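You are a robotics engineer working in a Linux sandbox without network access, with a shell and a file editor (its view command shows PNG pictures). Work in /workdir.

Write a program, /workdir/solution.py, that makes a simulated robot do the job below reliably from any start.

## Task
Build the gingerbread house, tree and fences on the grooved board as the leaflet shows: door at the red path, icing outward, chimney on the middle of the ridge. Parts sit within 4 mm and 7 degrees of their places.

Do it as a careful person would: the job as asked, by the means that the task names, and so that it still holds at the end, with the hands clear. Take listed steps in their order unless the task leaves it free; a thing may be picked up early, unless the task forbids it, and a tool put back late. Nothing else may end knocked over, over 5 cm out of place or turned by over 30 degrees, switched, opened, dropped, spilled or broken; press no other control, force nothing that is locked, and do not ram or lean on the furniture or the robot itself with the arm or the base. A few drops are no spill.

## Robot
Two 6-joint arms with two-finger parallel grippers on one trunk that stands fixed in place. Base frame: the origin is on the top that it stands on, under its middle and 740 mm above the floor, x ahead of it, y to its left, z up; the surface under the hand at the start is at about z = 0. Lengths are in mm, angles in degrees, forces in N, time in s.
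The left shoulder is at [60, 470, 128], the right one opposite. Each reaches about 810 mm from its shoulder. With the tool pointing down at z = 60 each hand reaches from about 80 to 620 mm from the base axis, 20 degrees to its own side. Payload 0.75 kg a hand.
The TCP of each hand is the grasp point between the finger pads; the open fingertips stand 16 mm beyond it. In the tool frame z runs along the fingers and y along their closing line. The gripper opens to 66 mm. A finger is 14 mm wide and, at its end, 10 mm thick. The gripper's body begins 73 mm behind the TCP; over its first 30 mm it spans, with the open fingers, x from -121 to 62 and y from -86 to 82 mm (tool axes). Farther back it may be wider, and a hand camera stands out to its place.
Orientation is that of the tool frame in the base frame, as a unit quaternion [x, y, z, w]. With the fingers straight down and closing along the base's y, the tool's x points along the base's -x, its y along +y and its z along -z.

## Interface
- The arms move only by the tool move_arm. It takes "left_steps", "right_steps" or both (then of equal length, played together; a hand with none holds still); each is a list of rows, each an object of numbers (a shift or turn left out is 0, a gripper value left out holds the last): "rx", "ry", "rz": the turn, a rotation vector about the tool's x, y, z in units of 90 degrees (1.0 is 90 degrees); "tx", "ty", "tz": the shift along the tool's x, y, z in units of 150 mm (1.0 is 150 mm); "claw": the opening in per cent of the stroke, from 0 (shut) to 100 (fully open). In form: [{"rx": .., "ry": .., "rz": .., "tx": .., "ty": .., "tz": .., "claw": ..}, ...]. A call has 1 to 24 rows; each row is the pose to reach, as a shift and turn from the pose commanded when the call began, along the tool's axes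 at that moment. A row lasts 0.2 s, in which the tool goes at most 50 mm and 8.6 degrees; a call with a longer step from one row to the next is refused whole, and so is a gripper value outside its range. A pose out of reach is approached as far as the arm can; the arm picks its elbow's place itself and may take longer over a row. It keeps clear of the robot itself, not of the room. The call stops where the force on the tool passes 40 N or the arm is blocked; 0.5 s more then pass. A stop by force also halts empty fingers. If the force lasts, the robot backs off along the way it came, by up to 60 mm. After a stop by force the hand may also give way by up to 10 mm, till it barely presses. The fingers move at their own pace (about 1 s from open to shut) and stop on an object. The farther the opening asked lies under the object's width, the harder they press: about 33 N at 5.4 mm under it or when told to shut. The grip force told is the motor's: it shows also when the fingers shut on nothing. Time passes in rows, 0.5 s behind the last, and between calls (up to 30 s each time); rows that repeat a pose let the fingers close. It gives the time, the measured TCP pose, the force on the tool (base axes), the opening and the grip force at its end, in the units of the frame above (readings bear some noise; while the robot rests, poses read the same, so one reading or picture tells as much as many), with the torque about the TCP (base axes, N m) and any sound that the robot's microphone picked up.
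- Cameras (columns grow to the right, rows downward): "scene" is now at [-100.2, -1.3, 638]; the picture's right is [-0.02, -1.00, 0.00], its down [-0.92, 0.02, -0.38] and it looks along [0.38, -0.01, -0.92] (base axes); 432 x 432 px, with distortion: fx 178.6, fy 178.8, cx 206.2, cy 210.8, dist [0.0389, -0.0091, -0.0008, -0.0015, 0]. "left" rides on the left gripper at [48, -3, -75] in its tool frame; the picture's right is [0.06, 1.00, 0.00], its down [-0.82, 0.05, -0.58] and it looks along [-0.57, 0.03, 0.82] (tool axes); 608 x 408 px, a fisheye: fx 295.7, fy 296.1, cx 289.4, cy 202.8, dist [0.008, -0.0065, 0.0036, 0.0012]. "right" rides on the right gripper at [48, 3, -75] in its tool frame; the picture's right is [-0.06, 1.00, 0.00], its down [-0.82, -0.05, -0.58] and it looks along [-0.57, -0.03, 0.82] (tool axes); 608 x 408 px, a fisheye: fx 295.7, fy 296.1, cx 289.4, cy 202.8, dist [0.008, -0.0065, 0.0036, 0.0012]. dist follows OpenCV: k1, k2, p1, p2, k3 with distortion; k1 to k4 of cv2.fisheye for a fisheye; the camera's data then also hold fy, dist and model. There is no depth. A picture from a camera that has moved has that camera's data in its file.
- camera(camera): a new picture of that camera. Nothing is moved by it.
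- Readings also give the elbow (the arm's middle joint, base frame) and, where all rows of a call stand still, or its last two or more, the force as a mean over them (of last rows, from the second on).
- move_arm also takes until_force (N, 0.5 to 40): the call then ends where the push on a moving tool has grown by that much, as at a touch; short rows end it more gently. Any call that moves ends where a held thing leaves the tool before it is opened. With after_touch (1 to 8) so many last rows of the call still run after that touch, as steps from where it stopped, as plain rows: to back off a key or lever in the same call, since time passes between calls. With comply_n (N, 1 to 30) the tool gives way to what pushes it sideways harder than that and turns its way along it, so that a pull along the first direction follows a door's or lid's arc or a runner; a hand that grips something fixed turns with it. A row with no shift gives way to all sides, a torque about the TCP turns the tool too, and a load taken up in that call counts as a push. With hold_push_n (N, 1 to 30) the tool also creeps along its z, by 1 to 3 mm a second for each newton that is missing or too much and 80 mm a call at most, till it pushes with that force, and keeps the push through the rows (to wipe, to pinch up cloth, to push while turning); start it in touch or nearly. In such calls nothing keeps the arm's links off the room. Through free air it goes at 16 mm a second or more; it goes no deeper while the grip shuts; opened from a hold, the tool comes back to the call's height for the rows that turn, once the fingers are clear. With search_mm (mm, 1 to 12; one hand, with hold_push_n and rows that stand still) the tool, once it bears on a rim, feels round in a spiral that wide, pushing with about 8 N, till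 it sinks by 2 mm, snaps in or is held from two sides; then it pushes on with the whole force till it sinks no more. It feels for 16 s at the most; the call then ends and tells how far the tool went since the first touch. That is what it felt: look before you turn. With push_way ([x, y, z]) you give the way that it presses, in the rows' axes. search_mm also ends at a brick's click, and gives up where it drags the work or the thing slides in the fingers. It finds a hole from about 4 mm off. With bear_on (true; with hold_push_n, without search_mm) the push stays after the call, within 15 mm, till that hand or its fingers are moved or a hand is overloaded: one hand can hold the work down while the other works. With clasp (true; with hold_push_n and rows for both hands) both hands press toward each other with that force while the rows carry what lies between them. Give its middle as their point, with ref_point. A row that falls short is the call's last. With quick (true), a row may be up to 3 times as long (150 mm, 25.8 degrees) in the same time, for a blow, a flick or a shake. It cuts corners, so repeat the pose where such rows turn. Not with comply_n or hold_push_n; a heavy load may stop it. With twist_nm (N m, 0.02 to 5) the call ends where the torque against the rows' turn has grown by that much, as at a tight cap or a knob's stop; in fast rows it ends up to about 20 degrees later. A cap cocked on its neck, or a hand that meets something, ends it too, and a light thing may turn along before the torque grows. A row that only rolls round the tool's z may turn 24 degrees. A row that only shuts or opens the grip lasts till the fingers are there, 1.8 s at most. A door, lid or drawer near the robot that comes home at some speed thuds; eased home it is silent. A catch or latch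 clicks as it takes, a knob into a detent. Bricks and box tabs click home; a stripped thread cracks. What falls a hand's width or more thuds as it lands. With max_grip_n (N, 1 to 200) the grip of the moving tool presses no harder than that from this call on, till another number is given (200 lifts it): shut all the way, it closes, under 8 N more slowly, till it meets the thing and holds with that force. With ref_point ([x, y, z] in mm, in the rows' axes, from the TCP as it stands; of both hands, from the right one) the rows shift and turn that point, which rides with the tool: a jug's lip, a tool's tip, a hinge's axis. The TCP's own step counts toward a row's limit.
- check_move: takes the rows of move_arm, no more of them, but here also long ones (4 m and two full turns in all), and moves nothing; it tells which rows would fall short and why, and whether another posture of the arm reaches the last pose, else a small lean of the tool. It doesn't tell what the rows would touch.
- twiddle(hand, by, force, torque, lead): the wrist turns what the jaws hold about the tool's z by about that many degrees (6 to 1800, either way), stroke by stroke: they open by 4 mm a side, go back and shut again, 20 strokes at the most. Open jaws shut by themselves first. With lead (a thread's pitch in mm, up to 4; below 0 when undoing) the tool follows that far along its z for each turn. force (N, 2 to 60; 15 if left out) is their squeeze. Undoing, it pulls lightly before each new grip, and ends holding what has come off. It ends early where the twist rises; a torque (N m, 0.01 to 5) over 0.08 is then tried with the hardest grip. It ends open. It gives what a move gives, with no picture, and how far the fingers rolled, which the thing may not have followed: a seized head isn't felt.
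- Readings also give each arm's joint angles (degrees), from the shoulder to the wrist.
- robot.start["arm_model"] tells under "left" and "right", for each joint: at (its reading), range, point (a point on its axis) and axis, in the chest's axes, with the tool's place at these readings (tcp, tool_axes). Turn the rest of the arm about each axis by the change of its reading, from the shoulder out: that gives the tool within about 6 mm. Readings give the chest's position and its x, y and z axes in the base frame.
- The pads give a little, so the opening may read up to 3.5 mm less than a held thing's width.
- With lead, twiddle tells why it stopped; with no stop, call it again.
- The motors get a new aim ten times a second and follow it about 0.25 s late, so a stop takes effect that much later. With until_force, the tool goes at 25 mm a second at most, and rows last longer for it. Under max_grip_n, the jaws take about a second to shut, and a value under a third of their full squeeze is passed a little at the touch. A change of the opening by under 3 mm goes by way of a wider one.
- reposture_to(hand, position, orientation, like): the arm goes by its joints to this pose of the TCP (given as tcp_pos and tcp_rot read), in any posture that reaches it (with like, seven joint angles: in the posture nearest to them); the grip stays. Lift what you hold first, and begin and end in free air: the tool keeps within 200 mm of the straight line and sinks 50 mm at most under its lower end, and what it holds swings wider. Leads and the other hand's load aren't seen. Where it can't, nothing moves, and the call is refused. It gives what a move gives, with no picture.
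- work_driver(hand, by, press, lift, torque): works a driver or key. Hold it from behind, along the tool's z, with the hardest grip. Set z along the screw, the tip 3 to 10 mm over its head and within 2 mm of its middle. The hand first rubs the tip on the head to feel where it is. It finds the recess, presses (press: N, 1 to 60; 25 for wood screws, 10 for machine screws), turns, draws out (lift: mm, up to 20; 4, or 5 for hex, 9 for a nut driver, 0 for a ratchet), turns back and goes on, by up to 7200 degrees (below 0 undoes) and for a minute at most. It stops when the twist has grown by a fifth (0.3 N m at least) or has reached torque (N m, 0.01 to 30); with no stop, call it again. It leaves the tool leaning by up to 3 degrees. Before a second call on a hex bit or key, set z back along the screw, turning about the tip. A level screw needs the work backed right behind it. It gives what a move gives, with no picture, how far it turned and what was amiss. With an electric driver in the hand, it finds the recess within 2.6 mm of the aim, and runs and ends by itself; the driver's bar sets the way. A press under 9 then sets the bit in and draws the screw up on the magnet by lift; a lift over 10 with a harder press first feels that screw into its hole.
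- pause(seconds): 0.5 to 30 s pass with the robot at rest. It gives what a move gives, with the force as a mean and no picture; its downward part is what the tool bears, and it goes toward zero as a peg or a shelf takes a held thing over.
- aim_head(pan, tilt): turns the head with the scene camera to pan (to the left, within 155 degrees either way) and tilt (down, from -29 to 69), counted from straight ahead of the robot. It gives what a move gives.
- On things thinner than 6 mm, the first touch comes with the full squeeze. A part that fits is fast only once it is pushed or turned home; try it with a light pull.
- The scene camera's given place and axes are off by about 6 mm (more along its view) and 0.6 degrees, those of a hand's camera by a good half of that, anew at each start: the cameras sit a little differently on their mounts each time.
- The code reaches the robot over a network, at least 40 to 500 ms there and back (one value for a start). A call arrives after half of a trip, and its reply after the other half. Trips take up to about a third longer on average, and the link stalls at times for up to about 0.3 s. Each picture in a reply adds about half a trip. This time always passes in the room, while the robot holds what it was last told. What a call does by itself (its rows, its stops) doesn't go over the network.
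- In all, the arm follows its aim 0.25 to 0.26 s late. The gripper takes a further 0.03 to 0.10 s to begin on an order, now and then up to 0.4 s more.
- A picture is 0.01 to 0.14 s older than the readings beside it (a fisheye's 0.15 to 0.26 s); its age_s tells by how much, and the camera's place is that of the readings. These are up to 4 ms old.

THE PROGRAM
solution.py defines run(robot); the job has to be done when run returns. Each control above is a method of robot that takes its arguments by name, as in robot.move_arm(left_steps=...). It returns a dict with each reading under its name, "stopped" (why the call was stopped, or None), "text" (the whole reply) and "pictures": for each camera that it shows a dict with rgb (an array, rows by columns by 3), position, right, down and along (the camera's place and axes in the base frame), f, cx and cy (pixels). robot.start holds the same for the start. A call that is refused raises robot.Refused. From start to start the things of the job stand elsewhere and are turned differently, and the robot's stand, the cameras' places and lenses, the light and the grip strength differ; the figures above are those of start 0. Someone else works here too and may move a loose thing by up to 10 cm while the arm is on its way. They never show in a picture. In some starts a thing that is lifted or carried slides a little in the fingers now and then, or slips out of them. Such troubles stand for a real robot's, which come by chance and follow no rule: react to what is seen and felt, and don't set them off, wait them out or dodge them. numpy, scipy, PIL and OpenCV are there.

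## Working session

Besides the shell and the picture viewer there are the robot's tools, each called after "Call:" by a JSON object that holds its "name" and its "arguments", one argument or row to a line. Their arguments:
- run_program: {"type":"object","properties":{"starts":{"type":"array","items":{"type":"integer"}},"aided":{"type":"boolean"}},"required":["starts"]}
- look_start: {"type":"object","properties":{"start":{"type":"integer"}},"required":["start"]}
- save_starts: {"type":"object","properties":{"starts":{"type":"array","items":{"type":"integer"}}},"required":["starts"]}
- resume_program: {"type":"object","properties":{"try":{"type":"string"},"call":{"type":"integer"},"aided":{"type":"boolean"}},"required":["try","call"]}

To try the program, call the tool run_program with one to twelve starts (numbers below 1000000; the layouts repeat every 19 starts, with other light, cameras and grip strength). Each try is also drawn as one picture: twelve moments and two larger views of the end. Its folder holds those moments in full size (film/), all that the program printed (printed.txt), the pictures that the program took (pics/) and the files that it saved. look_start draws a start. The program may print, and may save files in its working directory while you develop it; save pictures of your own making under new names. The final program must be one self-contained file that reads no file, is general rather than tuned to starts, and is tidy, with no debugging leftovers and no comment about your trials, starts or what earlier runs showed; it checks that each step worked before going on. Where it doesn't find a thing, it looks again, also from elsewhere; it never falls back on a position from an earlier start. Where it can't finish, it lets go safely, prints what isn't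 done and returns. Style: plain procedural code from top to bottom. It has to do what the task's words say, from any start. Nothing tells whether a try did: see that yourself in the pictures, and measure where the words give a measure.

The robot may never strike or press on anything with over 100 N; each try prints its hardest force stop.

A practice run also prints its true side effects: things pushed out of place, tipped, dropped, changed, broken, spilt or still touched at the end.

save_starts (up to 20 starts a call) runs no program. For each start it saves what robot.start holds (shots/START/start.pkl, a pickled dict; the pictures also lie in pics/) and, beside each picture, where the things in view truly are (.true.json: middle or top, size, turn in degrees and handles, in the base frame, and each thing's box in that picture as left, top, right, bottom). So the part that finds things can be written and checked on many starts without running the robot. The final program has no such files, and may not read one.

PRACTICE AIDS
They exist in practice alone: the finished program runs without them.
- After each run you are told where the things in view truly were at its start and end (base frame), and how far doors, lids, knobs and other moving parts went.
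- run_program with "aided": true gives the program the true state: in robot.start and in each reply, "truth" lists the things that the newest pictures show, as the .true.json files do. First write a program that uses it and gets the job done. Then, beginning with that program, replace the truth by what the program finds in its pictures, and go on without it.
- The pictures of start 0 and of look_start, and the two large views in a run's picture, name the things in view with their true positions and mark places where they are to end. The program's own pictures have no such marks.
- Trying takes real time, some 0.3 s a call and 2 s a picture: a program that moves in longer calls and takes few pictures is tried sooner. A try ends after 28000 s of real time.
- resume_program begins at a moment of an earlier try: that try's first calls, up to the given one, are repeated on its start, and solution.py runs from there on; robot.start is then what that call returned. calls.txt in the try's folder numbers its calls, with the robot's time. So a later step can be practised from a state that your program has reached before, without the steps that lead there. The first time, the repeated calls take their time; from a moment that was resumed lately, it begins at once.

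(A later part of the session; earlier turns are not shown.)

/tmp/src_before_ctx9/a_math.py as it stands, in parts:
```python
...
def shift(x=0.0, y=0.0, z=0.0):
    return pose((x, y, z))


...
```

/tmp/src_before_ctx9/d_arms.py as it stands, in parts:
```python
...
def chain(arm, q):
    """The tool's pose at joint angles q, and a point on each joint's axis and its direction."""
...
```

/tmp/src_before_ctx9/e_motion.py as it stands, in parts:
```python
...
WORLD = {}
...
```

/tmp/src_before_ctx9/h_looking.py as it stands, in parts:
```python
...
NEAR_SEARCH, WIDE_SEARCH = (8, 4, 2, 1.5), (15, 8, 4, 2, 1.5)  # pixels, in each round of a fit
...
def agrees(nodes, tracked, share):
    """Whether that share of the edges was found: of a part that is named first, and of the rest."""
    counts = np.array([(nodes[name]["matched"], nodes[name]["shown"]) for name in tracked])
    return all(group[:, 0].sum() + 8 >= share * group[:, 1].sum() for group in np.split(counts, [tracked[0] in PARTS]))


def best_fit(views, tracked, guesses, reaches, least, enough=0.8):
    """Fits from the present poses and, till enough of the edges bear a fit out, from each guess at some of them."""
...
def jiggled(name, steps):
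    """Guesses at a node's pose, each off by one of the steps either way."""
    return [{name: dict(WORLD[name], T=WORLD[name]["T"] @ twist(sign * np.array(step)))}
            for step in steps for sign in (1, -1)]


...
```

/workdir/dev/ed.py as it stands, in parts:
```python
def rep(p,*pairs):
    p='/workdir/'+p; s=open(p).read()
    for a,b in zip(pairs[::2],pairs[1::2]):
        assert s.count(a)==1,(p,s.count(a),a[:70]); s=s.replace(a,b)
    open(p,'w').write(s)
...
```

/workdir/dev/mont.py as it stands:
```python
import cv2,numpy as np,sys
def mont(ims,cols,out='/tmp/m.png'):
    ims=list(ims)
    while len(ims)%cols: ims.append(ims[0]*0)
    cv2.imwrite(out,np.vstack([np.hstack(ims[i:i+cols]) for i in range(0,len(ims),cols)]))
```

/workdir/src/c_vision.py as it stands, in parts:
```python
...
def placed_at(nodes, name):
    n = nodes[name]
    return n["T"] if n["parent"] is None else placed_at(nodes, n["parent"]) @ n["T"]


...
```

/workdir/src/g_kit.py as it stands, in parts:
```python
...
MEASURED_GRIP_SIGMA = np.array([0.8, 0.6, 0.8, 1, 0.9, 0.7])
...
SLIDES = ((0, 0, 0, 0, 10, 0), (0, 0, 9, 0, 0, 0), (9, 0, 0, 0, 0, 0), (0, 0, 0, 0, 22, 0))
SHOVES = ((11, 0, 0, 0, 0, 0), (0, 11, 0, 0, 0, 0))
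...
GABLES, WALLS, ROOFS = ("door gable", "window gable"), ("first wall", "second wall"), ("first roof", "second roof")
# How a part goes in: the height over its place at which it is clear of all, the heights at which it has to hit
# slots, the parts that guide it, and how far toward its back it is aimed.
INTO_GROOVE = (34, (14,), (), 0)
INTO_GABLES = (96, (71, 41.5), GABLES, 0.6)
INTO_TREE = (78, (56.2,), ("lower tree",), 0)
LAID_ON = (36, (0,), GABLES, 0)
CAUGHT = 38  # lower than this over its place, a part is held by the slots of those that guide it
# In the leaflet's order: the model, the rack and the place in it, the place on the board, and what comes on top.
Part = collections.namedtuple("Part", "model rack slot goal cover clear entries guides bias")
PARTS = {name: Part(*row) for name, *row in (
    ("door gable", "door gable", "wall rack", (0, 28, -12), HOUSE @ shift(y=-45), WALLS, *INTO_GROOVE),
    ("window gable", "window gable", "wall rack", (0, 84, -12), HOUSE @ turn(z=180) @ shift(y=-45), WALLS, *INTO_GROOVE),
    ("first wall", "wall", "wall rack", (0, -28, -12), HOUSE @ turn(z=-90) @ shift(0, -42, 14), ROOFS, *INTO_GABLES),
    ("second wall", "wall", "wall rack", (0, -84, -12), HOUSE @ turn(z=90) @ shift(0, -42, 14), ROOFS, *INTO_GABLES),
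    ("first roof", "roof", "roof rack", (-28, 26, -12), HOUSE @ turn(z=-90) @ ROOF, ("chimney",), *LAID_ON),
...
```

```bash
cd /workdir && cat src/i_job.py
```

```text
# ---------------------------------------------------------------- handling the parts

FINGERTIPS = np.array([(0, 0, 16.0), (0, 0, 0)])
ATTEMPTS = 6
OFFSETS = ((0, 0), (0, 0.3), (0.9, 0.9), (-0.9, -0.7))  # where a part is tried, along and across its slot
RELEASES = collections.Counter()


def holder():
    return ARMS[WORLD["grip"]["parent"]] if "grip" in WORLD else None


def in_hand(name):
    return WORLD["grip"]["T"] @ WORLD[name]["T"]


def stand_off(arm, T, opening):
    """A posture a hand's width short of a tool pose, from which to look before going on."""
    inward, cloud = unit((arm["shoulder"] - T[:3, 3]) * (1, 1, 0)), surroundings(arm)
    for rise, pull in ((80, 0), (80, 40), (60, 80), (45, 0), (45, 50), (30, 100), (20, 0), (20, 40)):
        q = joints_for(arm, shift(*inward * pull + (0, 0, rise)) @ T)
        if leeway(q) > 2 and arm_room(arm, q, opening, cloud) > 20:
            return q
    return reach_for(arm, T)


def retreat(arm):
    """Leaves a tight spot, unless the way out is tighter still: upward with a part, else back along the fingers."""
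    cloud = surroundings(arm)
    for _ in range(5):
        T = shift(z=22) @ true_tool(arm) if arm is holder() else true_tool(arm) @ shift(z=-22)
        now, then = (arm_room(arm, q, arm["opening"], cloud) for q in (arm["q"], joints_for(arm, T)))
        if now > 14 or then < now - 2 or hand_room(T, STROKE, FIXTURES) < 3 or leeway(joints_for(arm, T)) < 0:
            break
        slide(arm, T)


def play_at(arm, T, width):
    """By how much the fingers have room to open at a tool pose."""
    cloud = surroundings(arm)
    return next((play for play in (PLAY, 13) if grasp_room(T, width + play, cloud) > 3), LEAST_PLAY)


def let_go(arm, name, width):
    """Opens the fingers as wide as there is room for, and draws them back."""
    T = true_tool(arm)
    send(arm, [arm["q"] + slack(arm, arm["q"])[0]])
    set_opening(arm, width + play_at(arm, T, width))
    slide(arm, T @ shift(z=-draw_back(name, inv(placed_at(WORLD, name)) @ T)), 8)


def grip(arm, name, grasp, play=PLAY):
    """Lines the hand up with a part by its own camera and shuts it there."""
    opening, tracked = grasp["width"] + play, company(name, lineage(WORLD, name)[-1])

    def tool(back):
        return placed_at(WORLD, name) @ grasp["T"] @ shift(z=-back)

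    clear = draw_back(name, grasp["T"])
    if not holder():
        travel(arm, stand_off(arm, tool(clear), STROKE), opening)
        observe([arm], tracked)
    travel(arm, reach_for(arm, tool(clear)), opening)
    observe([arm], tracked)
    settle(arm, tool(clear), FINGERTIPS, 2.5)
    slide(arm, tool(0), 10)
    if settle(arm, tool(0), FINGERTIPS, 1.3) > 4:
        raise Trouble(f"the fingers can't get at the {name}")
    off = untwist(inv(true_tool(arm)) @ tool(0))
    set_opening(arm, 0)
    if not -5 < arm["opening"] - grasp["width"] < 2.5:
        set_opening(arm, opening)
        raise Trouble(f"the fingers missed the {name}")
    sigma = KNOB_SIGMA if grasp["width"] == 2 * KNOB_RADIUS else GRIP_SIGMA
    return {"grip": dict(node(twist(off * (sigma > 1.5)), arm["hand"], None, sigma), width=grasp["width"],
                         opening=arm["opening"]),
            name: node(inv(grasp["T"]), "grip", WORLD[name]["shape"])}


def pick(arm, name, grasp):
    lift = PARTS[name].clear if WORLD[name]["parent"] == "board" else 30
    go_to_rest(ARMS[arm["other"]])
    WORLD.update(grip(arm, name, grasp))
    slide(arm, shift(z=lift) @ true_tool(arm), 8)


def facing_cost(arm, T):
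    """Ranks viewpoints that are near, quickly reached and face a plate at T."""
    def cost(postures, stands, cameras):
        facing = abs(unit(cameras[:, :3, 3] - T[:3, 3]) @ T[:3, 1])
        return 10 * (1 - facing) + stands[:, 2] / 50 + abs(postures - arm["q"]).max(1) / 40
    return cost


def check_grip(arm, name):
    """Lets the free hand look how a part sits in the fingers."""
    other = ARMS[arm["other"]]
    choices = viewpoints(other, WORLD, [name], arm["hand"], surroundings(other), arm_boxes(arm, arm["q"], arm["opening"]),
                         facing_cost(other, placed_at(WORLD, name)), 8)
    observe([other, arm] if move_to_view(other, choices) else [arm], [name])


def hand_over(giver, name, grasp, place):
    taker, width = ARMS[giver["other"]], WORLD["grip"]["width"]
    go_to_rest(taker)
    travel(giver, reach_for(giver, place @ inv(in_hand(name))))
    check_grip(giver, name)
    WORLD.update(grip(taker, name, grasp))
    let_go(giver, name, width)
    retreat(giver)
    go_to_rest(giver)


def aim_of(name, goal, height=0):
    """Where a part belongs, going by where its guides really stand at that height, or else at its middle."""
    board = placed_at(WORLD, "board")
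    point = apply(goal, (0, 0, height or WORLD[name]["shape"]["box"][:, 2].mean()))
    drifts = [apply(WORLD[guide]["T"] @ inv(PARTS[guide].goal), point) - point
              for guide in PARTS[name].guides if WORLD[guide]["parent"] == "board"]
    return board @ shift(*np.mean(drifts or [np.zeros(3)], 0).clip(-2, 2)) @ goal


def nearest_goal(name):
    return min(goals_of(name), key=lambda goal: gap(placed_at(WORLD, "board") @ goal, placed_at(WORLD, name))[1])


def offset_of(name):
    """How a part is shifted and turned against its place."""
    return untwist(inv(aim_of(name, nearest_goal(name))) @ placed_at(WORLD, name))


def misplacement(name):
    """By how many mm a part's middle and by how many degrees it is off its place."""
    middle = shift(*WORLD[name]["shape"]["box"].mean(0))
    return gap(middle, twist(offset_of(name)) @ middle)


def is_caught(name):
    """Whether a part is so deep in the slots of others that it stays there, and would drag them along if lifted."""
    off = offset_of(name)
    return PARTS[name].entries[-1] > CAUGHT > off[2] and length(off[:2]) < 10 and length(off[3:]) < 15


def watch_place(arm, name, goal):
    """Brings the other hand's camera to where it sees the part go in; gives the arms that can look."""
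    other, part, width = ARMS[arm["other"]], PARTS[name], WORLD["grip"]["width"]
    heights = (0, min(part.entries[-1], 28) + 8, part.clear)
    tools = [shift(z=height) @ aim_of(name, goal) @ inv(in_hand(name)) for height in heights]
    postures = [joints_for(arm, T) for T in tools + [tools[0] @ shift(z=-DRAW_BACK)]]
    points = np.vstack([apply(T @ in_hand(name), WORLD[name]["shape"]["points"]) for T in tools])
    cloud = np.vstack([surroundings(other), np.insert(points, 3, 0, 1), *(arm_cloud(arm, q, width) for q in postures)])
    nodes, boxes = {**WORLD, arm["hand"]: node(tools[1])}, arm_boxes(arm, postures[1], width)
    for margin in (35, 22):
        if move_to_view(other, viewpoints(other, nodes, company(name, "board"), "board", cloud, boxes,
                                          facing_cost(other, aim_of(name, goal)), 14, margin)):
            return [arm, other]
    go_to_rest(other)
    return [arm]


def foot(name):
    """Two points on a held part's lower edge, in the tool's frame."""
    (x0, _, z0), (x1, _, _) = WORLD[name]["shape"]["box"]
    return apply(in_hand(name), [(0.8 * x0, 0, z0), (0.8 * x1, 0, z0)])


def sink(arm, name, T, level, rocks, by_shoulder):
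    """Lowers the tool in short steps to a level over T, rocking it where it binds; tells whether it got there."""
    def height():
        return true_tool(arm)[2, 3] - T[2, 3]

    while height() > level + 1.2 and rocks >= 0:
        start = height()
        drop = min(7, start - level + 2)
        if by_shoulder:
            step_joints(arm, shoulder_step(arm, arm["q"], foot(name).mean(0), drop))
        else:
            slide(arm, shift(z=start - drop) @ T, 4)
        if start - height() < 0.4 * drop:
            rocks -= 1
            if rocks >= 0:
                rock(arm)
    return height() < level + 1.2


def lead_in(arm, name, T, drop):
    """The tool pose from which the shoulder alone, which goes truest, lowers a part by so much to where it is at T."""
    q = reach_for(arm, T)
    return true_tool(arm, q + shoulder_step(arm, q, foot(name).mean(0), -drop))


def edge_toward(arm, name, T, axes):
    """Nudges a part that is between others toward where it is with the tool at T, but only in these of its axes."""
    now = true_tool(arm) @ in_hand(name)
    step = twist(untwist(inv(now) @ T @ in_hand(name)) * axes)
    settle(arm, now @ step @ inv(in_hand(name)), foot(name), 0.8, 3)


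def enter(arms, name, goal, entry, offset):
    """Lines a part up just over a height and takes it past there; tells whether it went."""
    arm, part = arms[0], PARTS[name]

    def tool():
        aside = shift(offset[0], offset[1] + part.bias)
        return shift(z=entry) @ aim_of(name, goal, entry) @ aside @ inv(in_hand(name))

    def over():
        return lead_in(arm, name, tool(), 5.5 if entry else 8)

    if entry == part.entries[0]:
        for _ in range(3):
            before = over()
            settle(arm, before, foot(name), 1.5)
            observe(arms, company(name, "board"))
            if length(apply(over(), foot(name)) - apply(before, foot(name))).max() < 2.5:
                break
        settle(arm, over(), foot(name), 0.8)
    else:
        slide(arm, over())
        if any(offset):  # between other parts, nudges soon make it bind: only after a miss, and only across the slots
            observe(arms, company(name, "board"))
            edge_toward(arm, name, over(), (0, 1, 0, 0, 0, 1))
    return sink(arm, name, tool(), -4.5 if entry else 0, 2 if entry else 0, True) or not entry


def insert(arms, name, goal, tolerance):
    """Brings a part from over its place down into it; tells whether it is to be let go there."""
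    arm, part = arms[0], PARTS[name]

    def tool(height):
        return shift(z=height) @ aim_of(name, goal) @ inv(in_hand(name))

    settle(arm, tool(part.clear), foot(name), 2.5)
    if all(any(enter(arms, name, goal, entry, offset) for offset in OFFSETS) for entry in part.entries):
        if part.entries[-1]:
            sink(arm, name, tool(0), 0, 2, False)
        observe(arms, company(name, "board"))
        distance, angle = misplacement(name)
        if is_caught(name) or distance < tolerance and angle < 4:
            return True
    slide(arm, shift(z=tool(part.clear)[2, 3] - true_tool(arm)[2, 3]) @ true_tool(arm), 8)
    observe(arms, company(name, "board"))
    return False


def leave(arm, name):
    """Lets a part go on the board, and notes how it was held."""
    T, grasp = inv(placed_at(WORLD, "board")) @ placed_at(WORLD, name), dict(T=inv(in_hand(name)))
    grasp["width"] = WORLD.pop("grip")["width"]
    WORLD[name] = dict(node(T, "board", WORLD[name]["shape"], SETTLING_SIGMA), hand=arm["hand"], grasp=grasp)
    RELEASES[name] += 1
    let_go(arm, name, grasp["width"])


def confirm(arms, name):
    """Looks how a part has come to rest on the board or in its rack; one let go too high in slots may have sunk."""
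    off = offset_of(name)
    shares = np.arange(0, off[2] - 2.5, 5) / off[2] if is_caught(name) else []
    sunk = [{name: dict(WORLD[name], T=WORLD[name]["T"] @ inv(twist(off)) @ twist(off * share))} for share in shares]
    observe(arms, company(name, WORLD[name]["parent"]), sunk)
    if WORLD[name]["matched"] >= 15:
        distance, angle = misplacement(name)
        WORLD[name].update(home=WORLD[name]["T"], sigma=SEATED_SIGMA,
                           done=distance < min(2.5 + 0.3 * RELEASES[name], 3.8) and angle < 5)


def place(arm, name, goal):
    """Takes a held part over its place, puts it in and lets go."""
    def tool():
        return shift(z=PARTS[name].clear) @ aim_of(name, goal) @ inv(in_hand(name))

    go_to_rest(ARMS[arm["other"]])
    travel(arm, stand_off(arm, tool(), arm["opening"]))
    arms = watch_place(arm, name, goal)
    observe(arms, company(name, "board"))
    travel(arm, reach_for(arm, tool()))
    observe(arms, company(name, "board"))
    WORLD["grip"]["sigma"] = MEASURED_GRIP_SIGMA
    tolerances = (2.8,) * 3 if PARTS[name].entries[-1] else (1.6, 2, 2.4, 2.8)  # what is laid on stays as it is laid
    if not any(insert(arms, name, goal, tolerance) for tolerance in tolerances):
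        raise Trouble(f"the {name} does not go into its place")
    leave(arm, name)
    confirm(arms[::-1], name)


def press_home(name):
    """Takes hold again of a part that sticks in its slots, and works it down from there."""
    arm, grasp, goal = ARMS[WORLD[name]["hand"]], WORLD[name]["grasp"], nearest_goal(name)
    WORLD.update(grip(arm, name, grasp, play_at(arm, placed_at(WORLD, name) @ grasp["T"], grasp["width"])))
    arms = watch_place(arm, name, goal)
    observe(arms, company(name, "board"))
    T, height = aim_of(name, goal) @ inv(in_hand(name)), offset_of(name)[2]
    slide(arm, shift(z=4) @ true_tool(arm))
    edge_toward(arm, name, lead_in(arm, name, shift(z=height) @ T, 4), (1, 0, 1, 0, 0, 0))
    if sink(arm, name, T, max(height - 4.5, 0), 2, True):
        sink(arm, name, T, 0, 2, False)
    observe(arms, company(name, "board"))
    leave(arm, name)
    confirm(arms[::-1], name)


def is_home(name):
    return WORLD[name].get("done", False)


def is_covered(name):
    return any(WORLD[other]["parent"] == "board" for other in PARTS[name].cover)


def check_on(name):
    """Looks at a part on the board or in a rack from up to three sides; if none shows it, it is lost."""
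    arm, base, used = free_arm_near(name), WORLD[name]["parent"], []
    go_to_rest(ARMS[arm["other"]])

    def cost(postures, stands, cameras):
        fresh = length(cameras[:, None, :3, 3] - np.reshape(used, (-1, 3))).min(1, initial=np.inf) > 120
        return np.where(fresh, facing_cost(arm, placed_at(WORLD, name))(postures, stands, cameras), np.inf)

    for _ in range(3):
        with contextlib.suppress(Unseen):
            aim_camera(arm, name, cost)
            used.append((true_tool(arm) @ camera_mount(arm))[:3, 3])
            confirm([arm], name)
        if "home" in WORLD[name]:
            return
    WORLD.update(set_down(name, NOWHERE))


def carry_on(name):
    """Takes the next step that brings a part to its place."""
    arm, goals, base = holder(), goals_of(name), WORLD[name]["parent"]
    if doubt("board"):
        return find("board")
    if base == name + " spot" and (doubt(name) or placed_at(WORLD, name)[2, 3] < -100):
        return find(name)
    if base in RACKS and doubt(base):
        return find(base)
    if base in ("board", *RACKS) and "home" not in WORLD[name]:
        return check_on(name)
    if base == "board" and is_caught(name):
        return press_home(name)
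    holding = arm and (arm["hand"], dict(T=inv(in_hand(name)), width=WORLD["grip"]["width"], cost=0, least=0.5))
    plan = plan_carry(name, make_grasps(PARTS[name].model), [placed_at(WORLD, "board") @ goal for goal in goals],
                      PARTS[name].clear, holding)
    if not arm:
        pick(ARMS[plan["hand"]], name, plan["grasp"])
    elif "goal" in plan:
        place(arm, name, goals[plan["goal"]])
    else:
        hand_over(arm, name, plan["taken"], plan["meeting"])


def build_in(name):
    for _ in range(14):
        if is_home(name) or "home" in WORLD[name] and is_covered(name):
            return
        carry_on(name)
    raise Trouble(f"the {name} does not get to its place")


# ---------------------------------------------------------------- the job


def set_up(robot):
    SCENE.update(robot=robot, tint=colour_cast(robot.start["pictures"]["scene"]))
    WORLD["scene eye"] = node(camera_pose(robot.start["pictures"]["scene"]))
    shapes = {**{name: name for name in LOOSE}, **{name: part.model for name, part in PARTS.items()}}
    for name, kind in shapes.items():
        WORLD[name] = node(NOWHERE, None, MODELS[kind])
        WORLD.update(set_down(name, NOWHERE))
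    for name, part in PARTS.items():
        if part.rack:
            WORLD[name] = dict(node(shift(*part.slot), part.rack, MODELS[part.model], SEATED_SIGMA), home=shift(*part.slot))
    for hand in HANDS:
        ARMS[hand] = make_arm(robot, hand)
    take_readings(robot.start, HANDS)
    for arm in ARMS.values():
        take_control(arm)
        glide(arm, rest_posture(arm))


def get_bearings(_):
    survey(LOOSE)
    find("board")
    calibrate()
    survey(RACKS)
    for rack in RACKS:
        find(rack)
    survey(("heap", "leaflet", "chimney"))
    with contextlib.suppress(Unseen):
        find("chimney")


def unseat(name):
    """Takes it as open again where exactly a part stands in its slot."""
    WORLD[name].pop("home", None)
    WORLD[name].update(sigma=2 * SETTLING_SIGMA, done=False)


def clear_hands():
    """Gets both arms out of tight spots and back to rest; a part that is caught in its slots stays there."""
    for name in filter(is_caught, held_by("grip")):
        leave(holder(), name)
    for arm in sorted(ARMS.values(), key=lambda arm: arm is holder()):
        if arm["shut"] and arm is not holder():
            set_opening(arm, arm["opening"] + LEAST_PLAY)
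        with contextlib.suppress(Trouble):
            retreat(arm)
        take_control(arm)
    for arm in sorted(ARMS.values(), key=lambda arm: arm is holder()):
        go_to_rest(arm)


def recover(name):
    """Gets the hands clear after a trouble, and looks where things are now."""
    if holder():
        set_opening(holder(), 0)
        if holder()["opening"] < WORLD["grip"]["opening"] - 3:
            del WORLD["grip"]
            WORLD.update(set_down(name, NOWHERE))
    clear_hands()
    for thing in LOOSE:
        if WORLD[thing]["parent"] == thing + " spot":
            WORLD[thing + " spot"]["doubt"] = max(doubt(thing), STALE)
    survey([thing for thing in LOOSE if WORLD[thing]["parent"] == thing + " spot"])
    if holder():
        check_grip(holder(), name)
    elif name in PARTS and WORLD[name]["parent"] in ("board", *RACKS):
        unseat(name)


def persist(step, name):
    """Runs a step, and after a trouble anew, a few times."""
    for attempt in range(ATTEMPTS):
        DICE["spread"] = 0.4 * attempt
        try:
            if attempt:
                recover(name)
            return step(name)
        except (Trouble, SCENE["robot"].Refused) as trouble:
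            print(trouble)
    raise Trouble(f"giving up after {ATTEMPTS} attempts")


def inspect(_):
    """Looks at the finished work with each hand; what does not show where it belongs is no longer taken as home."""
    counts = dict.fromkeys(PARTS, 0)
    for arm in ARMS.values():
        go_to_rest(ARMS[arm["other"]])
        aim_camera(arm, "board", lambda postures, stands, cameras: abs(stands[:, 1] - 46) / 5 + abs(stands[:, 2] - 360) / 20)
        WORLD.update(refind(arm, "board", LOOSE_SIGMA))
        counts = {name: count + np.array([WORLD[name]["matched"], WORLD[name]["shown"]]) for name, count in counts.items()}
    for name, (matched, shown) in counts.items():
        if matched + 5 < 0.6 * shown:
            unseat(name)


def give_up():
    """Sets down what is held on a free spot of the table and gets the hands clear."""
    clear_hands()
    arm = holder()
    if arm:
        name = held_by(arm["hand"])[0]
        T = true_tool(arm)
        T = shift(z=2 - apply(placed_at(WORLD, name), WORLD[name]["shape"]["points"])[:, 2].min()) @ T
        tools = [shift(x, y) @ shift(*-T[:2, 3]) @ T for x in range(150, 500, 40) for y in range(-500, 501, 40)]
        cloud = thing_cloud([name])
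        T = max((T for T in tools if leeway(joints_for(arm, T)) > 5), key=lambda T: length(cloud[:, :2] - T[:2, 3]).min())
        travel(arm, stand_off(arm, T, arm["opening"]))
        slide(arm, T, 8)
        WORLD[name] = node(placed_at(WORLD, name), None, WORLD[name]["shape"])
        let_go(arm, name, WORLD.pop("grip")["width"])
        go_to_rest(arm)


def run(robot):
    try:
        set_up(robot)
        persist(get_bearings, "board")
        for _ in range(4):
            releases = RELEASES.total()
            for name in PARTS:
                persist(build_in, name)
            if RELEASES.total() == releases:
                break
            persist(inspect, "board")
        persist(lambda _: [go_to_rest(arm) for arm in ARMS.values()], "board")
    except (Trouble, robot.Refused) as trouble:
        print(trouble)
        with contextlib.suppress(Trouble, robot.Refused):
            give_up()
    undone = [name for name in PARTS if not is_home(name)]
    print("Not done: " + ", ".join(undone) if undone else "All parts are in their places.")
```

```bash
cd /workdir && cat /tmp/v1.py; echo -----; cat dev/bench.py; echo -----; cat dev/benchshow.py; echo ----; cat dev/hooks.py; cat dev/ed.py; cat dev/mk.sh; cat dev/ev.sh
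```

```text
LOW=2.8
def guesses(views):
    hands=[v.split()[0] for v in views]; other=HANDS[hands[0]=='left']
    return [{}]+jiggled('grip',SLIDES)+jiggled('board spot',SHOVES)
def now(i,views,tracked):
    if i==2: WORLD['grip']['sigma']=MEASURED_GRIP_SIGMA
    return best_fit(views,tracked,guesses(views),NEAR_SEARCH,0,0.8)
def narrow(i,views,tracked):
    WORLD['grip']['sigma']=MEASURED_GRIP_SIGMA
    return best_fit(views,tracked,guesses(views),NEAR_SEARCH,0,0.8)
def mixture(i,views,tracked):
    WORLD['grip']['sigma']=MEASURED_GRIP_SIGMA
    G=placed_at(WORLD,'grip'); down=G[2,:3]*-1*(1,0,1)
    gs=[{'grip':dict(WORLD['grip'],T=WORLD['grip']['T']@shift(*down*s),sigma=GRIP_SIGMA)} for s in (0,5,10)]
    return best_fit(views,tracked,gs if i<2 else [],NEAR_SEARCH,0,np.inf)
VARIANTS=dict(now=now,narrow=narrow,mixture=mixture)
-----
# bench.py out.pkl variants run...: replays the fits of each first line-up and compares the held part with the truth
exec(open('/workdir/dev/lib.py').read())
import re
KEY={'door gable':'door','window gable':'window','wall':'side wall','roof':'roof panel','chimney':'chimney','lower tree':'lower','upper tree':'upper','fence':'fence'}
def episodes(r):
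    cur=None; err=None
    for l in open(r+'/log.txt'):
        if 'viewpoints' in l: e=re.findall(r'\(([\d.]+),',l); err=float(e[0]) if e else 99
        m=re.search(r'\] watch_place|  watch_place (\w+) (.*) -> (\d)',l)
        if m and m[2]: cur=dict(name=m[2],err=err if m[3]=='2' else 99,fits=[])
        m=re.search(r'fit#(\d+)',l)
        if m and cur: cur['fits'].append(int(m[1]))
        if cur and ('sink' in l or 'TROUBLE' in l):
            if len(cur['fits'])>2: yield cur
            cur=None
def error(N,name,tr,B):
    at=inv(placed_at(N,'board'))@placed_at(N,name); mid=apply(at,N[name]['shape']['box'].mean(0))
    c=[apply(inv(B),t['centre']) for t in tget(tr,KEY[PARTS[name].model])]
    if not c: return None
    e=mid-min(c,key=lambda p:length(p-mid)); g=PARTS[name].goal
    x=g[:3,0]; return np.array([e@x,e@np.cross((0,0,1),x),e[2]]) if length(e)<25 else None
exec(open(sys.argv[2]).read())
res=[]
for r in sorted(sum((glob.glob(f'runs/{a}*') for a in sys.argv[3:]),[])):
    H=[h for h in pickle.load(open(r+'/truths.pkl','rb')) if h[1]]
    for ep in episodes(r):
        name=ep['name']
        if 'roof' in name or ep['err']<LOW: continue
        D=[load_fit(r,n) for n in ep['fits']]; c=max(D[-1]['calls'].values())
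        B=tpose([b for k,tr in H if k<=c for b in tget(tr,'grooved')][-1]); out={}
        out['run']=(error(D[-1]['after'],name,D[-1]['truth'],B),)
        for v,f in VARIANTS.items():
            grip_=dict(D[0]['before']['grip']); log=[]
            for i,d in enumerate(D):
                WORLD.clear(); WORLD.update({k:dict(n) for k,n in d['before'].items()}); WORLD['grip']=dict(grip_)
                try: WORLD.update(f(i,d['views'],d['tracked']))
                except Unseen: log.append('U')
                grip_=WORLD['grip']; log.append('%d/%d'%(WORLD[name].get('matched',0),WORLD[name].get('shown',0)))
            out[v]=(error(WORLD,name,D[-1]['truth'],B),untwist(inv(D[0]['before']['grip']['T'])@grip_['T']),log)
        res.append((r[5:8]+'_'+r[14:],name,ep['err'],ep['fits'],out))
pickle.dump(res,open(sys.argv[1],'wb'))
-----
import pickle,sys,numpy as np
np.set_printoptions(precision=1,suppress=True)
R=sum((pickle.load(open(f,'rb')) for f in sys.argv[2:]),[]); R=[r for r in R if r[4]['run'][0] is not None]
for r,n,e,f,o in R:
    if max(abs(v[0]).max() for v in o.values() if v[0] is not None)>float(sys.argv[1]): print(r,''.join(w[:2] for w in n.split()),e,f[0],' | '.join('%s %s %s'%(k[:3],v[0],v[2][-1] if len(v)>1 else '') for k,v in o.items()))
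for k in R[0][4]:
    E=np.array([r[4][k][0] for r in R if r[4][k][0] is not None]); print(k,len(E),'rms',np.sqrt((E**2).mean(0)).round(2).tolist(),'med',np.median(abs(E),0).round(2).tolist(),'>2:',(abs(E)>2).sum(0))
----
# ---- development logging (not part of the final program)
import time as _time, pickle as _pickle, os as _os, traceback as _tb
_LOG = open('log.txt', 'w'); _S = dict(t=0.0, n=0, calls=0, truth=None, t0=_time.process_time())
np.set_printoptions(suppress=True, linewidth=200, precision=1)
def _log(*a):
    print('[%d t%.0f c%.0f]' % (_S['calls'], _S['t'], _time.process_time() - _S['t0']), *a, file=_LOG, flush=True)
def _light(nodes):
    return {k: {**{a: b for a, b in n.items() if a != 'shape'}, 'shape': next((m for m, s in MODELS.items() if s is n['shape']), None)} for k, n in nodes.items()}
class _Robot:
    def __init__(s, r): s.r, s.start, s.Refused = r, r.start, r.Refused
    def __getattr__(s, k):
        def call(**kw):
            rep = getattr(s.r, k)(**kw); _S['calls'] += 1; _S['t'] = rep.get('t', _S['t'])
            if k == 'camera': _S.setdefault('pics', []).append(_S['calls'])
            if rep.get('truth'): _S['truth'] = rep['truth']; _S.setdefault('truths', []).append((_S['calls'], rep['truth']))
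            if rep.get('stopped'): _log('STOPPED', rep['stopped'], '|', rep['text'][:300].replace('\n', ' '))
            elif k != 'camera':
                extra = [l for l in rep['text'].split('\n') if any(w in l.lower() for w in ('sound', 'thud', 'short', 'crack', 'click', 'slid', 'slip'))]
                if extra:
                    _log('TEXT', extra); _pickle.dump(dict(kw=kw, rep={a: b for a, b in rep.items() if a != 'pictures'}, arms={h: {k: v for k, v in x.items() if k not in ('robot', 'lens')} for h, x in ARMS.items()}), open('text%04d.pkl' % _S['calls'], 'wb'))
            return rep
        return call
def _wrap(name, show=None, before=True):
    f = globals()[name]
    def g(*a, **k):
        args = ' '.join(x['hand'] if isinstance(x, dict) and 'side' in x else x for x in a if isinstance(x, str) or isinstance(x, dict) and 'side' in x)
        if before: _log(name, args)
        try: r = f(*a, **k)
        except Trouble as e:
            if not getattr(e, 'logged', 0): _log('TROUBLE in', name, args, ':', e); e.logged = 1
            raise
        if show: _log(' ', name, args, '->', show(r, *a))
        return r
    globals()[name] = g
_best_fit, _fit = best_fit, fit
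def fit(*a, **k):
    r = _fit(*a, **k); _S.setdefault('fits', []).append(r); return r
def best_fit(views, tracked, *a, **k):
    _S['n'] += 1; _S['fits'] = []; r = None
    try:
        r = _best_fit(views, tracked, *a, **k); return r
    finally:
        n = r or _S['fits'][0]
        moved = {k: untwist(inv(WORLD[k]['T']) @ n[k]['T']) for k in n if k in WORLD and (k in ('grip', 'left', 'right') or k.endswith('spot') or k == tracked[0])}
        _log('  fit#%d' % _S['n'], 'OK' if r else 'FAIL', 'x%d' % len(_S['fits']), '+'.join(v[0] for v in views), ' '.join('%s %d/%d' % (''.join(w[:2] for w in k.split()), n[k]['matched'], n[k]['shown']) for k in tracked),
             '|', ' '.join('%s%s' % (k, v) for k, v in moved.items() if abs(v).max() > 0.05))
        _pickle.dump(dict(before=_light(WORLD), after=_light(n), tracked=tracked, truth=_S['truth'], calls=dict(zip(views, _S['pics'][-len(views):])),
                          ranges={k: cv2.imencode('.png', v['range'].astype('u2'))[1] for k, v in views.items()}, tints={h: a['tint'] for h, a in ARMS.items()}), open('fit%03d.pkl' % _S['n'], 'wb'))
for _n in ('pick', 'hand_over', 'place', 'look_closely', 'calibrate', 'let_go', 'retreat', 'recover', 'find', 'check_on', 'check_grip', 'inspect', 'give_up', 'unseat', 'press_home'):
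    if _n in globals(): _wrap(_n)
_wrap('survey', lambda r, names: ' '.join('%s %s %.0f' % (n, placed_at(WORLD, n)[:2, 3].round(), heading(placed_at(WORLD, n))) for n in names), False)
_wrap('adjust', lambda r, *a: 'misfit %.2f board %s %.1f' % (r[1], r[0][:2, 3], heading(r[0])), False)
_mis = misplacement
def misplacement(n):
    r = _mis(n); s = '%s %.1f mm %.1f deg %s drift %s' % (n, *r, offset_of(n), untwist(inv(placed_at(WORLD, 'board') @ nearest_goal(n)) @ aim_of(n, nearest_goal(n)))[:3])
    if s != _S.get('mis'): _log('  misplacement', s)
    _S['mis'] = s
    return r
_wrap('viewpoints', lambda r, *a: [(round(float(e), 2), round(float(c), 1)) for e, c, q in r[:3]], False)
_wrap('plan_carry', lambda r, *a: '%s cost %.1f %s tcp %s z %s' % (r['hand'], r['cost'], 'goal' if 'goal' in r else 'relay', r['grasp']['T'][:3, 3], r['grasp']['T'][:3, 2]), False)
_settle = settle
def settle(*a):
    c = _S['calls']; r = _settle(*a)
    if _S['calls'] > c: _log('    settle %.1f in %d' % (r, _S['calls'] - c))
    return r
_rock = rock
def rock(arm): _S['rocks'] = _S.get('rocks', 0) + 1; _rock(arm)
_wrap('sink', lambda r, arm, n, T, *a: '%s %s rocks %d' % (r, untwist(inv(T @ in_hand(n)) @ true_tool(arm) @ in_hand(n)), _S.pop('rocks', 0)), False)
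_wrap('watch_place', lambda r, *a: len(r), False)
_wrap('set_opening', lambda r, arm, o: '%.1f reads %.1f' % (o, arm['opening']), False)
def print(*a, _p=print, **k):
    if 'file' in k: return _p(*a, **k)
    _log('PRINT', *a, *([' < '.join(f.name for f in _tb.extract_tb(a[0].__traceback__)[::-1] if f.name not in ('g', 'call', '_answer'))] if isinstance(a[0], Exception) else []))
    if not isinstance(a[0], Exception): _p(*a)
_carry_on = carry_on
def carry_on(name, *a):
    _pickle.dump(dict(world=_light(WORLD), arms={h: {k: v for k, v in x.items() if k not in ('robot', 'lens')} for h, x in ARMS.items()}, calls=_S['calls']), open('state%04d.pkl' % _S['calls'], 'wb'))
    return _carry_on(name, *a)
_run = run
def run(robot):
    try: _run(_Robot(robot)); _S['r'] = robot.camera(camera='scene'); _S.setdefault('truths', []).append((_S['calls'] + 1, _S['r'].get('truth')))
    except Exception as e:
        _log('CRASH', repr(e), ' < '.join('%s:%d' % (f.name, f.lineno) for f in _tb.extract_tb(e.__traceback__)[::-1] if f.name != 'g')); print('CRASH', repr(e))
        _pickle.dump(dict(world=_light(WORLD), arms={h: {k: v for k, v in x.items() if k not in ('robot', 'lens')} for h, x in ARMS.items()}, calls=_S['calls']), open('state_end.pkl', 'wb'))
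    _log('END', *(a['errors'][:6] for h, a in ARMS.items())); _pickle.dump(_S.get('truths'), open('truths.pkl', 'wb'))
def rep(p,*pairs):
    p='/workdir/'+p; s=open(p).read()
    for a,b in zip(pairs[::2],pairs[1::2]):
        assert s.count(a)==1,(p,s.count(a),a[:70]); s=s.replace(a,b)
    open(p,'w').write(s)
def cut(p,a,b,new):
    p='/workdir/'+p; s=open(p).read(); i=s.index(a); j=s.index(b,i+1) if b else len(s)
    open(p,'w').write(s[:i]+new+s[j:])
cd /workdir; (for f in src/*.py; do cat $f; echo; echo; done; [ -n "$1" ] && cat $1) > solution.py
# ev.sh prefix [width]: notable events of all starts of a run
cd /workdir; python3 dev/check.py $1
for r in runs/$1*; do echo == $r $(grep -c hand_over $r/log.txt) handovers; grep -E 'PRINT|CRASH|STOPPED|TEXT|FAIL|check_on|unseat|give_up|False' $r/log.txt | grep -v 'All parts' | sed -e 's/ c[0-9]*\] */] /' -e 's/  */ /g' -e 's/ < carry_on < carry_on < build_in < persist//' | cut -c1-${2:-170} | head -${3:-14}; done
```

```bash
cd /workdir && cp -r src /tmp/src_before_ctx10 && cat > /tmp/v2.py <<'E'
LOW=1.6
WIDE=np.array([3,0.6,3,1,4,0.7]); FIRST=np.array([3,0.6,3,1,1.1,0.7])
def guesses(wide):
    g=jiggled('grip',SLIDES)
    if wide:
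        for x in g: x['grip']['sigma']=WIDE
    return [{}]+g+jiggled('board spot',SHOVES)
def now(i,views,tracked):
    if i==2: WORLD['grip']['sigma']=MEASURED_GRIP_SIGMA
    return best_fit(views,tracked,guesses(0),NEAR_SEARCH,0,0.8)
def b(i,views,tracked):
    WORLD['grip']['sigma']=FIRST if i<2 else MEASURED_GRIP_SIGMA
    return best_fit(views,tracked,guesses(1),NEAR_SEARCH,0,0.8)
def c(i,views,tracked):
    WORLD['grip']['sigma']=FIRST if i<2 else MEASURED_GRIP_SIGMA
    G=placed_at(WORLD,'grip'); down=G[2,:3]*-1*(1,0,1)
    gs=[{'grip':dict(WORLD['grip'],T=WORLD['grip']['T']@shift(*down*s),sigma=FIRST)} for s in (5,10)]
    return best_fit(views,tracked,itertools.chain(gs,guesses(1)),NEAR_SEARCH,0,0.8)
def d(i,views,tracked):
    WORLD['grip']['sigma']=MEASURED_GRIP_SIGMA
    G=placed_at(WORLD,'grip'); down=G[2,:3]*-1*(1,0,1)
    gs=[{'grip':dict(WORLD['grip'],T=WORLD['grip']['T']@shift(*down*s),sigma=FIRST)} for s in (0,5,10)]
    try:
        r=best_fit(views,tracked,gs if i<2 else [],NEAR_SEARCH,0,np.inf)
        if agrees(r,tracked,0.8): return r
        WORLD.update(r)
    except Unseen: pass
    return best_fit(views,tracked,gs+guesses(1),NEAR_SEARCH,0,0.8)
VARIANTS=dict(now=now,b=b,c=c,d=d)
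E
head -5 dev/lib.py; (time python3 dev/bench.py /tmp/b1.pkl /tmp/v2.py 027 > /tmp/b1.log 2>&1 &  python3 dev/bench.py /tmp/b2.pkl /tmp/v2.py 026 > /tmp/b2.log 2>&1; wait); cat /tmp/b1.log /tmp/b2.log | tail; python3 dev/benchshow.py 2.3 /tmp/b1.pkl /tmp/b2.pkl
```

```text
import glob,pickle,json,sys,time
for _f in sorted(glob.glob('/workdir/src/*.py')): exec(compile(open(_f).read(),_f,'exec'))
sys.path.insert(0,'/workdir/dev')
from mont import mont
np.set_printoptions(suppress=True,linewidth=220,precision=2)
Still running in the background as job /tmp/bash_jobs.1000/0e13437ee017 (pid 5398).
```

```bash
cd /workdir && python3 - <<'E'
exec(open('dev/ed.py').read())
rep('src/g_kit.py',
'''# How a part goes in: the height over its place at which it is clear of all, the heights at which it has to hit
# slots, the parts that guide it, and how far toward its back it is aimed.
INTO_GROOVE = (34, (14,), (), 0)
INTO_GABLES = (96, (71, 41.5), GABLES, 0.6)
INTO_TREE = (78, (56.2,), ("lower tree",), 0)
LAID_ON = (36, (0,), GABLES, 0)
CAUGHT = 38  # lower than this over its place, a part is held by the slots of those that guide it
''',
'''# How a part goes in: the height over its place at which it is clear of all, the heights at which it has to hit slots,
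# the parts that guide it, the height under which their slots hold it, and how far toward its back it is aimed.
INTO_GROOVE = (34, (14,), (), -np.inf, 0)
INTO_GABLES = (96, (71, 41.5), GABLES, 38, 0.6)
INTO_TREE = (78, (56.2, 31), ("lower tree",), 20, 0)
LAID_ON = (36, (0,), GABLES, -np.inf, 0)
''',
'"model rack slot goal cover clear entries guides bias"','"model rack slot goal cover clear entries guides caught bias"')
rep('src/i_job.py',
'return PARTS[name].entries[-1] > CAUGHT > off[2] and length','return off[2] < PARTS[name].caught and length',
'    if entry == part.entries[0]:\n','    if entry > part.caught + 5:\n',
'OFFSETS = ((0, 0), (0, 0.3), (0.9, 0.9), (-0.9, -0.7))','OFFSETS = ((0, 0), (0, 0.3), (0.9, 0.9), (-0.9, -0.7))')
E
grep -n CAUGHT src/*.py; sleep 240; cat /tmp/bash_jobs.1000/0e13437ee017/stdout /tmp/bash_jobs.1000/0e13437ee017/stderr
```

```text
import glob,pickle,json,sys,time
for _f in sorted(glob.glob('/workdir/src/*.py')): exec(compile(open(_f).read(),_f,'exec'))
sys.path.insert(0,'/workdir/dev')
from mont import mont
np.set_printoptions(suppress=True,linewidth=220,precision=2)
027_120 uptr 99 88 run [ 0.8 -0.1 -2.5]  | now [ 0.7  0.  -1.5] 16/19 | b [ 0.7  0.  -1.4] 16/19 | c [ 0.7  0.  -1.4] 16/19 | d [ 0.7 -0.  -1.2] 17/19
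027_134 lotr 99 82 run [1.3 1.2 6.9]  | now [1.  1.1 8.1] 21/31 | b [0.9 1.1 8. ] 20/32 | c [0.9 1.1 8. ] 20/32 | d [0.9 1.1 8.5] 22/31
027_134 uptr 99 108 run [ 1.8  0.1 -2.9]  | now [ 1.6 -0.  -1.9] 12/16 | b [ 4.6  0.1 -2.4] 11/19 | c [ 3.8  0.1 -2.1] 12/18 | d [ 3.7  0.1 -2. ] 12/18
027_145 sewa 22.32 47 run [ 0.8  0.7 -2.4]  | now [ 0.7  0.6 -1.8] 27/27 | b [ 1.1  0.7 -0.7] 27/28 | c [ 1.1  0.7 -0.7] 27/28 | d [ 0.9  0.7 -2. ] 25/28
027_151 uptr 99 77 run [ 1.5  0.9 -3.4]  | now [ 1.4  0.9 -2.7] 19/20 | b [ 1.4  0.9 -2.6] 19/20 | c [ 1.4  0.9 -2.6] 19/20 | d [ 1.2  0.7 -1.9] 19/20
026_113 sewa 99 41 run [ 0.2 -0.1  1.9]  | now [ 0.2 -0.3  2.9] 24/25 | b [-0.3 -0.2  1.4] 26/27 | c [-0.3 -0.2  1.4] 26/27 | d [-0.2 -0.3  2.1] 26/27
026_115 ch 1.84 104 run [-1.1 -2.2 -0.8]  | now [-1.3 -2.7 -0.5] 89/93 | b [-1.3 -2.6 -0.5] 87/92 | c [-1.3 -2.6 -0.5] 87/92 | d [-1.  -2.1 -0.5] 86/92
026_125 uptr 1.73 87 run [ 2.7 -0.5 -0.2]  | now [ 2.7 -0.5 -0.4] 65/72 | b [ 2.6 -0.5 -0.5] 68/72 | c [ 2.6 -0.5 -0.5] 68/72 | d [ 2.1 -0.3 -0.5] 65/72
run 100 rms [0.88, 0.89, 1.21] med [0.55, 0.69, 0.62] >2: [1 2 6]
now 100 rms [0.78, 0.8, 1.17] med [0.48, 0.56, 0.46] >2: [1 2 3]
b 100 rms [0.89, 0.8, 1.13] med [0.48, 0.55, 0.46] >2: [2 2 3]
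c 100 rms [0.85, 0.8, 1.12] med [0.48, 0.55, 0.46] >2: [2 2 3]
d 100 rms [0.82, 0.78, 1.13] med [0.5, 0.57, 0.44] >2: [2 2 3]

real	13m5.069s
user	12m53.828s
sys	0m1.721s
```

```bash
cd /workdir && cat dev/lib.py | sed -n 5,60p; grep -hE 'viewpoints|watch_place' runs/027*/log.txt | grep -B1 watch_place | grep -v '^--' | paste - - | awk '{print}' | sed -e 's/\[[0-9]* t[0-9]* c[0-9]*\] *//g' | grep -vE '> \[\((0|1)\.' | cut -c1-150
```

```text
np.set_printoptions(suppress=True,linewidth=220,precision=2)
def loadpic(f):
    p=json.load(open(f.replace('.png','.json'))); p['rgb']=cv2.imread(f)[:,:,::-1].copy(); return p
def overlay(nodes,cam,view,tracked,s=2,reach=1.5,allpts=False):
    im=cv2.resize(np.ascontiguousarray(view['pic']['rgb'][:,:,::-1]),None,fx=s,fy=s,interpolation=cv2.INTER_CUBIC)
    im=(255*(im/255.)**.75).astype('u1')
    cs,_=cv2.findContours(cv2.resize((view['range']<FAR).astype('u1'),None,fx=s,fy=s,interpolation=0),cv2.RETR_LIST,cv2.CHAIN_APPROX_NONE); cv2.drawContours(im,cs,-1,(255,128,0),1)
    things=[(n['shape'],placed_at(nodes,k)) for k,n in nodes.items() if n['shape']]
    for k in tracked:
        if allpts:
            for u in project(view['pic'],apply(inv(placed_at(nodes,cam))@placed_at(nodes,k),nodes[k]['shape']['edges'][:,:3])):
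                cv2.circle(im,tuple(((u+.5)*s-.5).round().astype(int)),0,(255,255,0),-1)
        se=visible_edges(view,placed_at(nodes,cam),nodes[k]['shape'],placed_at(nodes,k),things)
        if not len(se['P']): continue
        o=find_edges(view,se,reach)
        for u,oo in zip(se['uv'],o):
            cv2.circle(im,tuple(((u+.5)*s-.5).round().astype(int)),1,(0,0,255) if np.isnan(oo) else (0,255,0) if abs(oo)<.5 else (0,255,255),-1)
    return np.ascontiguousarray(im[::-1,::-1])
def tcp(r,h): return pose(r[h+'_tcp_pos'],Rotation.from_quat(r[h+'_tcp_rot']).as_matrix())
def truth(s):
    return json.load(open(f'/workdir/shots/{s%19}/pics/000_scene.true.json'))['things']
def tpose(t,z=None):
    return shift(t['centre'][0],t['centre'][1],t['foot_top_z'][1] if z is None else z)@turn(z=t['yaw'])
def tget(tr,n): return [t for t in tr if n in t['name']]
def heavy(nodes): return {k:{**n,'shape':MODELS.get(n['shape'])} for k,n in nodes.items()}
def load_state(f):
    d=pickle.load(open(f,'rb')); WORLD.clear(); WORLD.update(heavy(d['world'])); import os
    for h in HANDS: ARMS[h]=dict(d['arms'][h],lens=loadpic(f'/workdir/shots/0/pics/000_{h}.png'))
    return d
def load_fit(run,n):
    d=pickle.load(open(f'{run}/fit{n:03d}.pkl','rb')); views={}
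    for k,c in d['calls'].items():
        h=k.split()[0]; p=loadpic(picfile(run,c)); v=make_view(p,d['tints'][h]); v['range']=cv2.imdecode(d['ranges'][k],-1).astype('f4') if 'ranges' in d else (FAR*(1-np.unpackbits(d['hidden'][k]).reshape(v['range'].shape))).astype('f4'); views[k]=v
    d.update(views=views,before=heavy(d['before']),after=heavy(d['after'])); return d
def show_fit(run,n,s=1.5,which='after',**k):
    d=load_fit(run,n); return [overlay(d[which],c,v,d['tracked'],s=s,**k) for c,v in d['views'].items()]
def picfile(run,c):
    cams=[int(l.split()[0]) for l in open(run+'/calls.txt') if l.split()[-1]=='camera' and l[0].isdigit()]
    fs=sorted((f for f in glob.glob(run+'/pics/*.png') if not f.split('/')[-1].startswith('000')),key=lambda f:int(f.split('/')[-1].split('_')[0]))
    return fs[cams[-len(fs):].index(c)]
def crop(r,n,i,name,w=110,s=4,size=500,which='after',N=None,**k):
    d=load_fit(r,n); c,v=list(d['views'].items())[i]; N=N or d[which]
    u=project(v['pic'],apply(inv(placed_at(N,c))@placed_at(N,name),N[name]['shape']['box'].mean(0)))
    im=overlay(N,c,v,d['tracked'],s=s,**k); H,W=im.shape[:2]; x,y=int(np.clip(W-u[0]*s,0,W)),int(np.clip(H-u[1]*s,0,H))
    im=cv2.copyMakeBorder(im,w*s,w*s,w*s,w*s,0); return cv2.resize(im[y:y+2*w*s,x:x+2*w*s],(size,size),interpolation=cv2.INTER_AREA)
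def load_view(f):
    d=pickle.load(open(f,'rb')); p=dict(d['pic'],rgb=cv2.imdecode(d['png'],-1)); v=make_view(p,d['tint']); v['range']=cv2.imdecode(d['rng'],-1).astype('f4')
    WORLD.clear(); WORLD.update(heavy(d['world'])); return {d['eye']:v},d
viewpoints left board -> [(2.01, 10.4), (2.26, 11.4), (4.29, 11.2)]	watch_place right first wall -> 2
viewpoints right board -> [(2.12, 12.3), (4.18, 11.6), (8.78, 13.4)]	watch_place left second wall -> 2
viewpoints left board -> [(3.19, 9.9), (4.38, 10.5)]	watch_place right first roof -> 2
viewpoints left board -> [(2.87, 13.2), (3.61, 9.5), (4.19, 14.6)]	watch_place right chimney -> 2
viewpoints left board -> []	watch_place right upper tree -> 1
viewpoints right board -> [(3.02, 15.7)]	watch_place left first fence -> 2
viewpoints left board -> [(2.61, 10.2)]	watch_place right second fence -> 2
viewpoints left board -> [(2.08, 9.4), (3.15, 13.6), (3.58, 11.8)]	watch_place right first wall -> 2
viewpoints left board -> [(2.74, 10.9), (3.04, 13.2), (3.42, 11.5)]	watch_place right chimney -> 2
viewpoints left board -> [(2.01, 8.9), (2.11, 10.3), (2.14, 9.9)]	watch_place right lower tree -> 2
viewpoints left board -> [(3.16, 15.6)]	watch_place right first fence -> 2
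viewpoints left board -> []	watch_place right second fence -> 1
viewpoints left board -> [(2.1, 13.3), (2.19, 18.4), (3.76, 17.2)]	watch_place right window gable -> 2
viewpoints left board -> [(2.07, 10.4), (2.27, 11.4), (2.41, 13.5)]	watch_place right first wall -> 2
viewpoints left board -> [(3.49, 11.8), (4.33, 10.0), (4.38, 10.2)]	watch_place right first roof -> 2
viewpoints left board -> [(2.15, 6.7), (2.19, 6.7), (2.12, 7.7)]	watch_place right second roof -> 2
viewpoints left board -> []	watch_place right lower tree -> 1
viewpoints left board -> []	watch_place right upper tree -> 1
viewpoints right board -> [(2.29, 14.1), (2.93, 15.3)]	watch_place left first fence -> 2
viewpoints left board -> [(2.15, 8.7), (2.61, 10.3)]	watch_place right second fence -> 2
viewpoints left board -> [(22.62, 14.0)]	watch_place right second roof -> 2
viewpoints left board -> [(3.68, 13.0), (5.55, 14.8), (6.71, 12.2)]	watch_place right chimney -> 2
viewpoints left board -> [(2.16, 10.8), (2.28, 11.5), (3.59, 14.2)]	watch_place right upper tree -> 2
viewpoints left board -> [(2.12, 11.1), (2.71, 11.5), (2.75, 11.6)]	watch_place right first fence -> 2
viewpoints left board -> []	watch_place right second fence -> 1
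viewpoints left board -> [(4.62, 18.7), (6.53, 13.7), (7.67, 12.9)]	watch_place right second roof -> 2
viewpoints left board -> [(2.83, 11.4), (3.63, 12.6), (3.51, 15.5)]	watch_place right chimney -> 2
viewpoints left board -> [(2.14, 11.0), (3.47, 17.8)]	watch_place right lower tree -> 2
viewpoints left board -> [(5.06, 15.1), (5.14, 16.8), (5.21, 17.7)]	watch_place right upper tree -> 2
viewpoints right board -> [(2.21, 9.5), (3.68, 14.5)]	watch_place left first wall -> 2
viewpoints left board -> [(22.32, 18.3)]	watch_place right second wall -> 2
viewpoints left board -> [(2.07, 6.2), (3.31, 6.9), (3.29, 7.3)]	watch_place right first roof -> 2
viewpoints left board -> []	watch_place right second roof -> 1
viewpoints left board -> [(2.49, 8.6), (2.71, 9.8), (4.47, 12.1)]	watch_place right chimney -> 2
viewpoints left board -> [(2.26, 11.3), (2.42, 12.9), (2.72, 12.6)]	watch_place right lower tree -> 2
viewpoints left board -> [(3.06, 12.2), (3.03, 12.7), (3.71, 16.5)]	watch_place right upper tree -> 2
viewpoints left board -> [(2.09, 9.9), (2.67, 11.8)]	watch_place right first fence -> 2
viewpoints left board -> []	watch_place right second fence -> 1
viewpoints right board -> [(3.74, 11.9)]	watch_place left first wall -> 2
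viewpoints left board -> [(5.21, 12.3)]	watch_place right second wall -> 2
viewpoints left board -> [(2.25, 6.4), (3.18, 7.2), (4.35, 8.2)]	watch_place right first roof -> 2
viewpoints left board -> [(2.98, 9.0), (3.45, 9.7), (3.67, 9.2)]	watch_place right chimney -> 2
viewpoints left board -> [(2.24, 11.9), (3.76, 15.3)]	watch_place right lower tree -> 2
viewpoints left board -> [(2.44, 11.3), (2.65, 11.2), (3.77, 15.2)]	watch_place right upper tree -> 2
viewpoints left board -> [(2.38, 10.7)]	watch_place right first fence -> 2
viewpoints left board -> [(5.21, 16.0)]	watch_place right second fence -> 2
viewpoints right board -> [(2.29, 9.7)]	watch_place left first wall -> 2
viewpoints right board -> []	watch_place left second wall -> 1
viewpoints left board -> [(3.52, 10.9), (4.63, 9.1), (4.73, 8.8)]	watch_place right first roof -> 2
viewpoints left board -> [(2.17, 6.8), (2.15, 7.8), (2.77, 9.0)]	watch_place right second roof -> 2
viewpoints left board -> [(2.96, 9.5), (2.74, 12.4), (3.52, 10.3)]	watch_place right chimney -> 2
viewpoints left board -> []	watch_place right upper tree -> 1
viewpoints right board -> [(21.47, 18.2)]	watch_place left first fence -> 2
```

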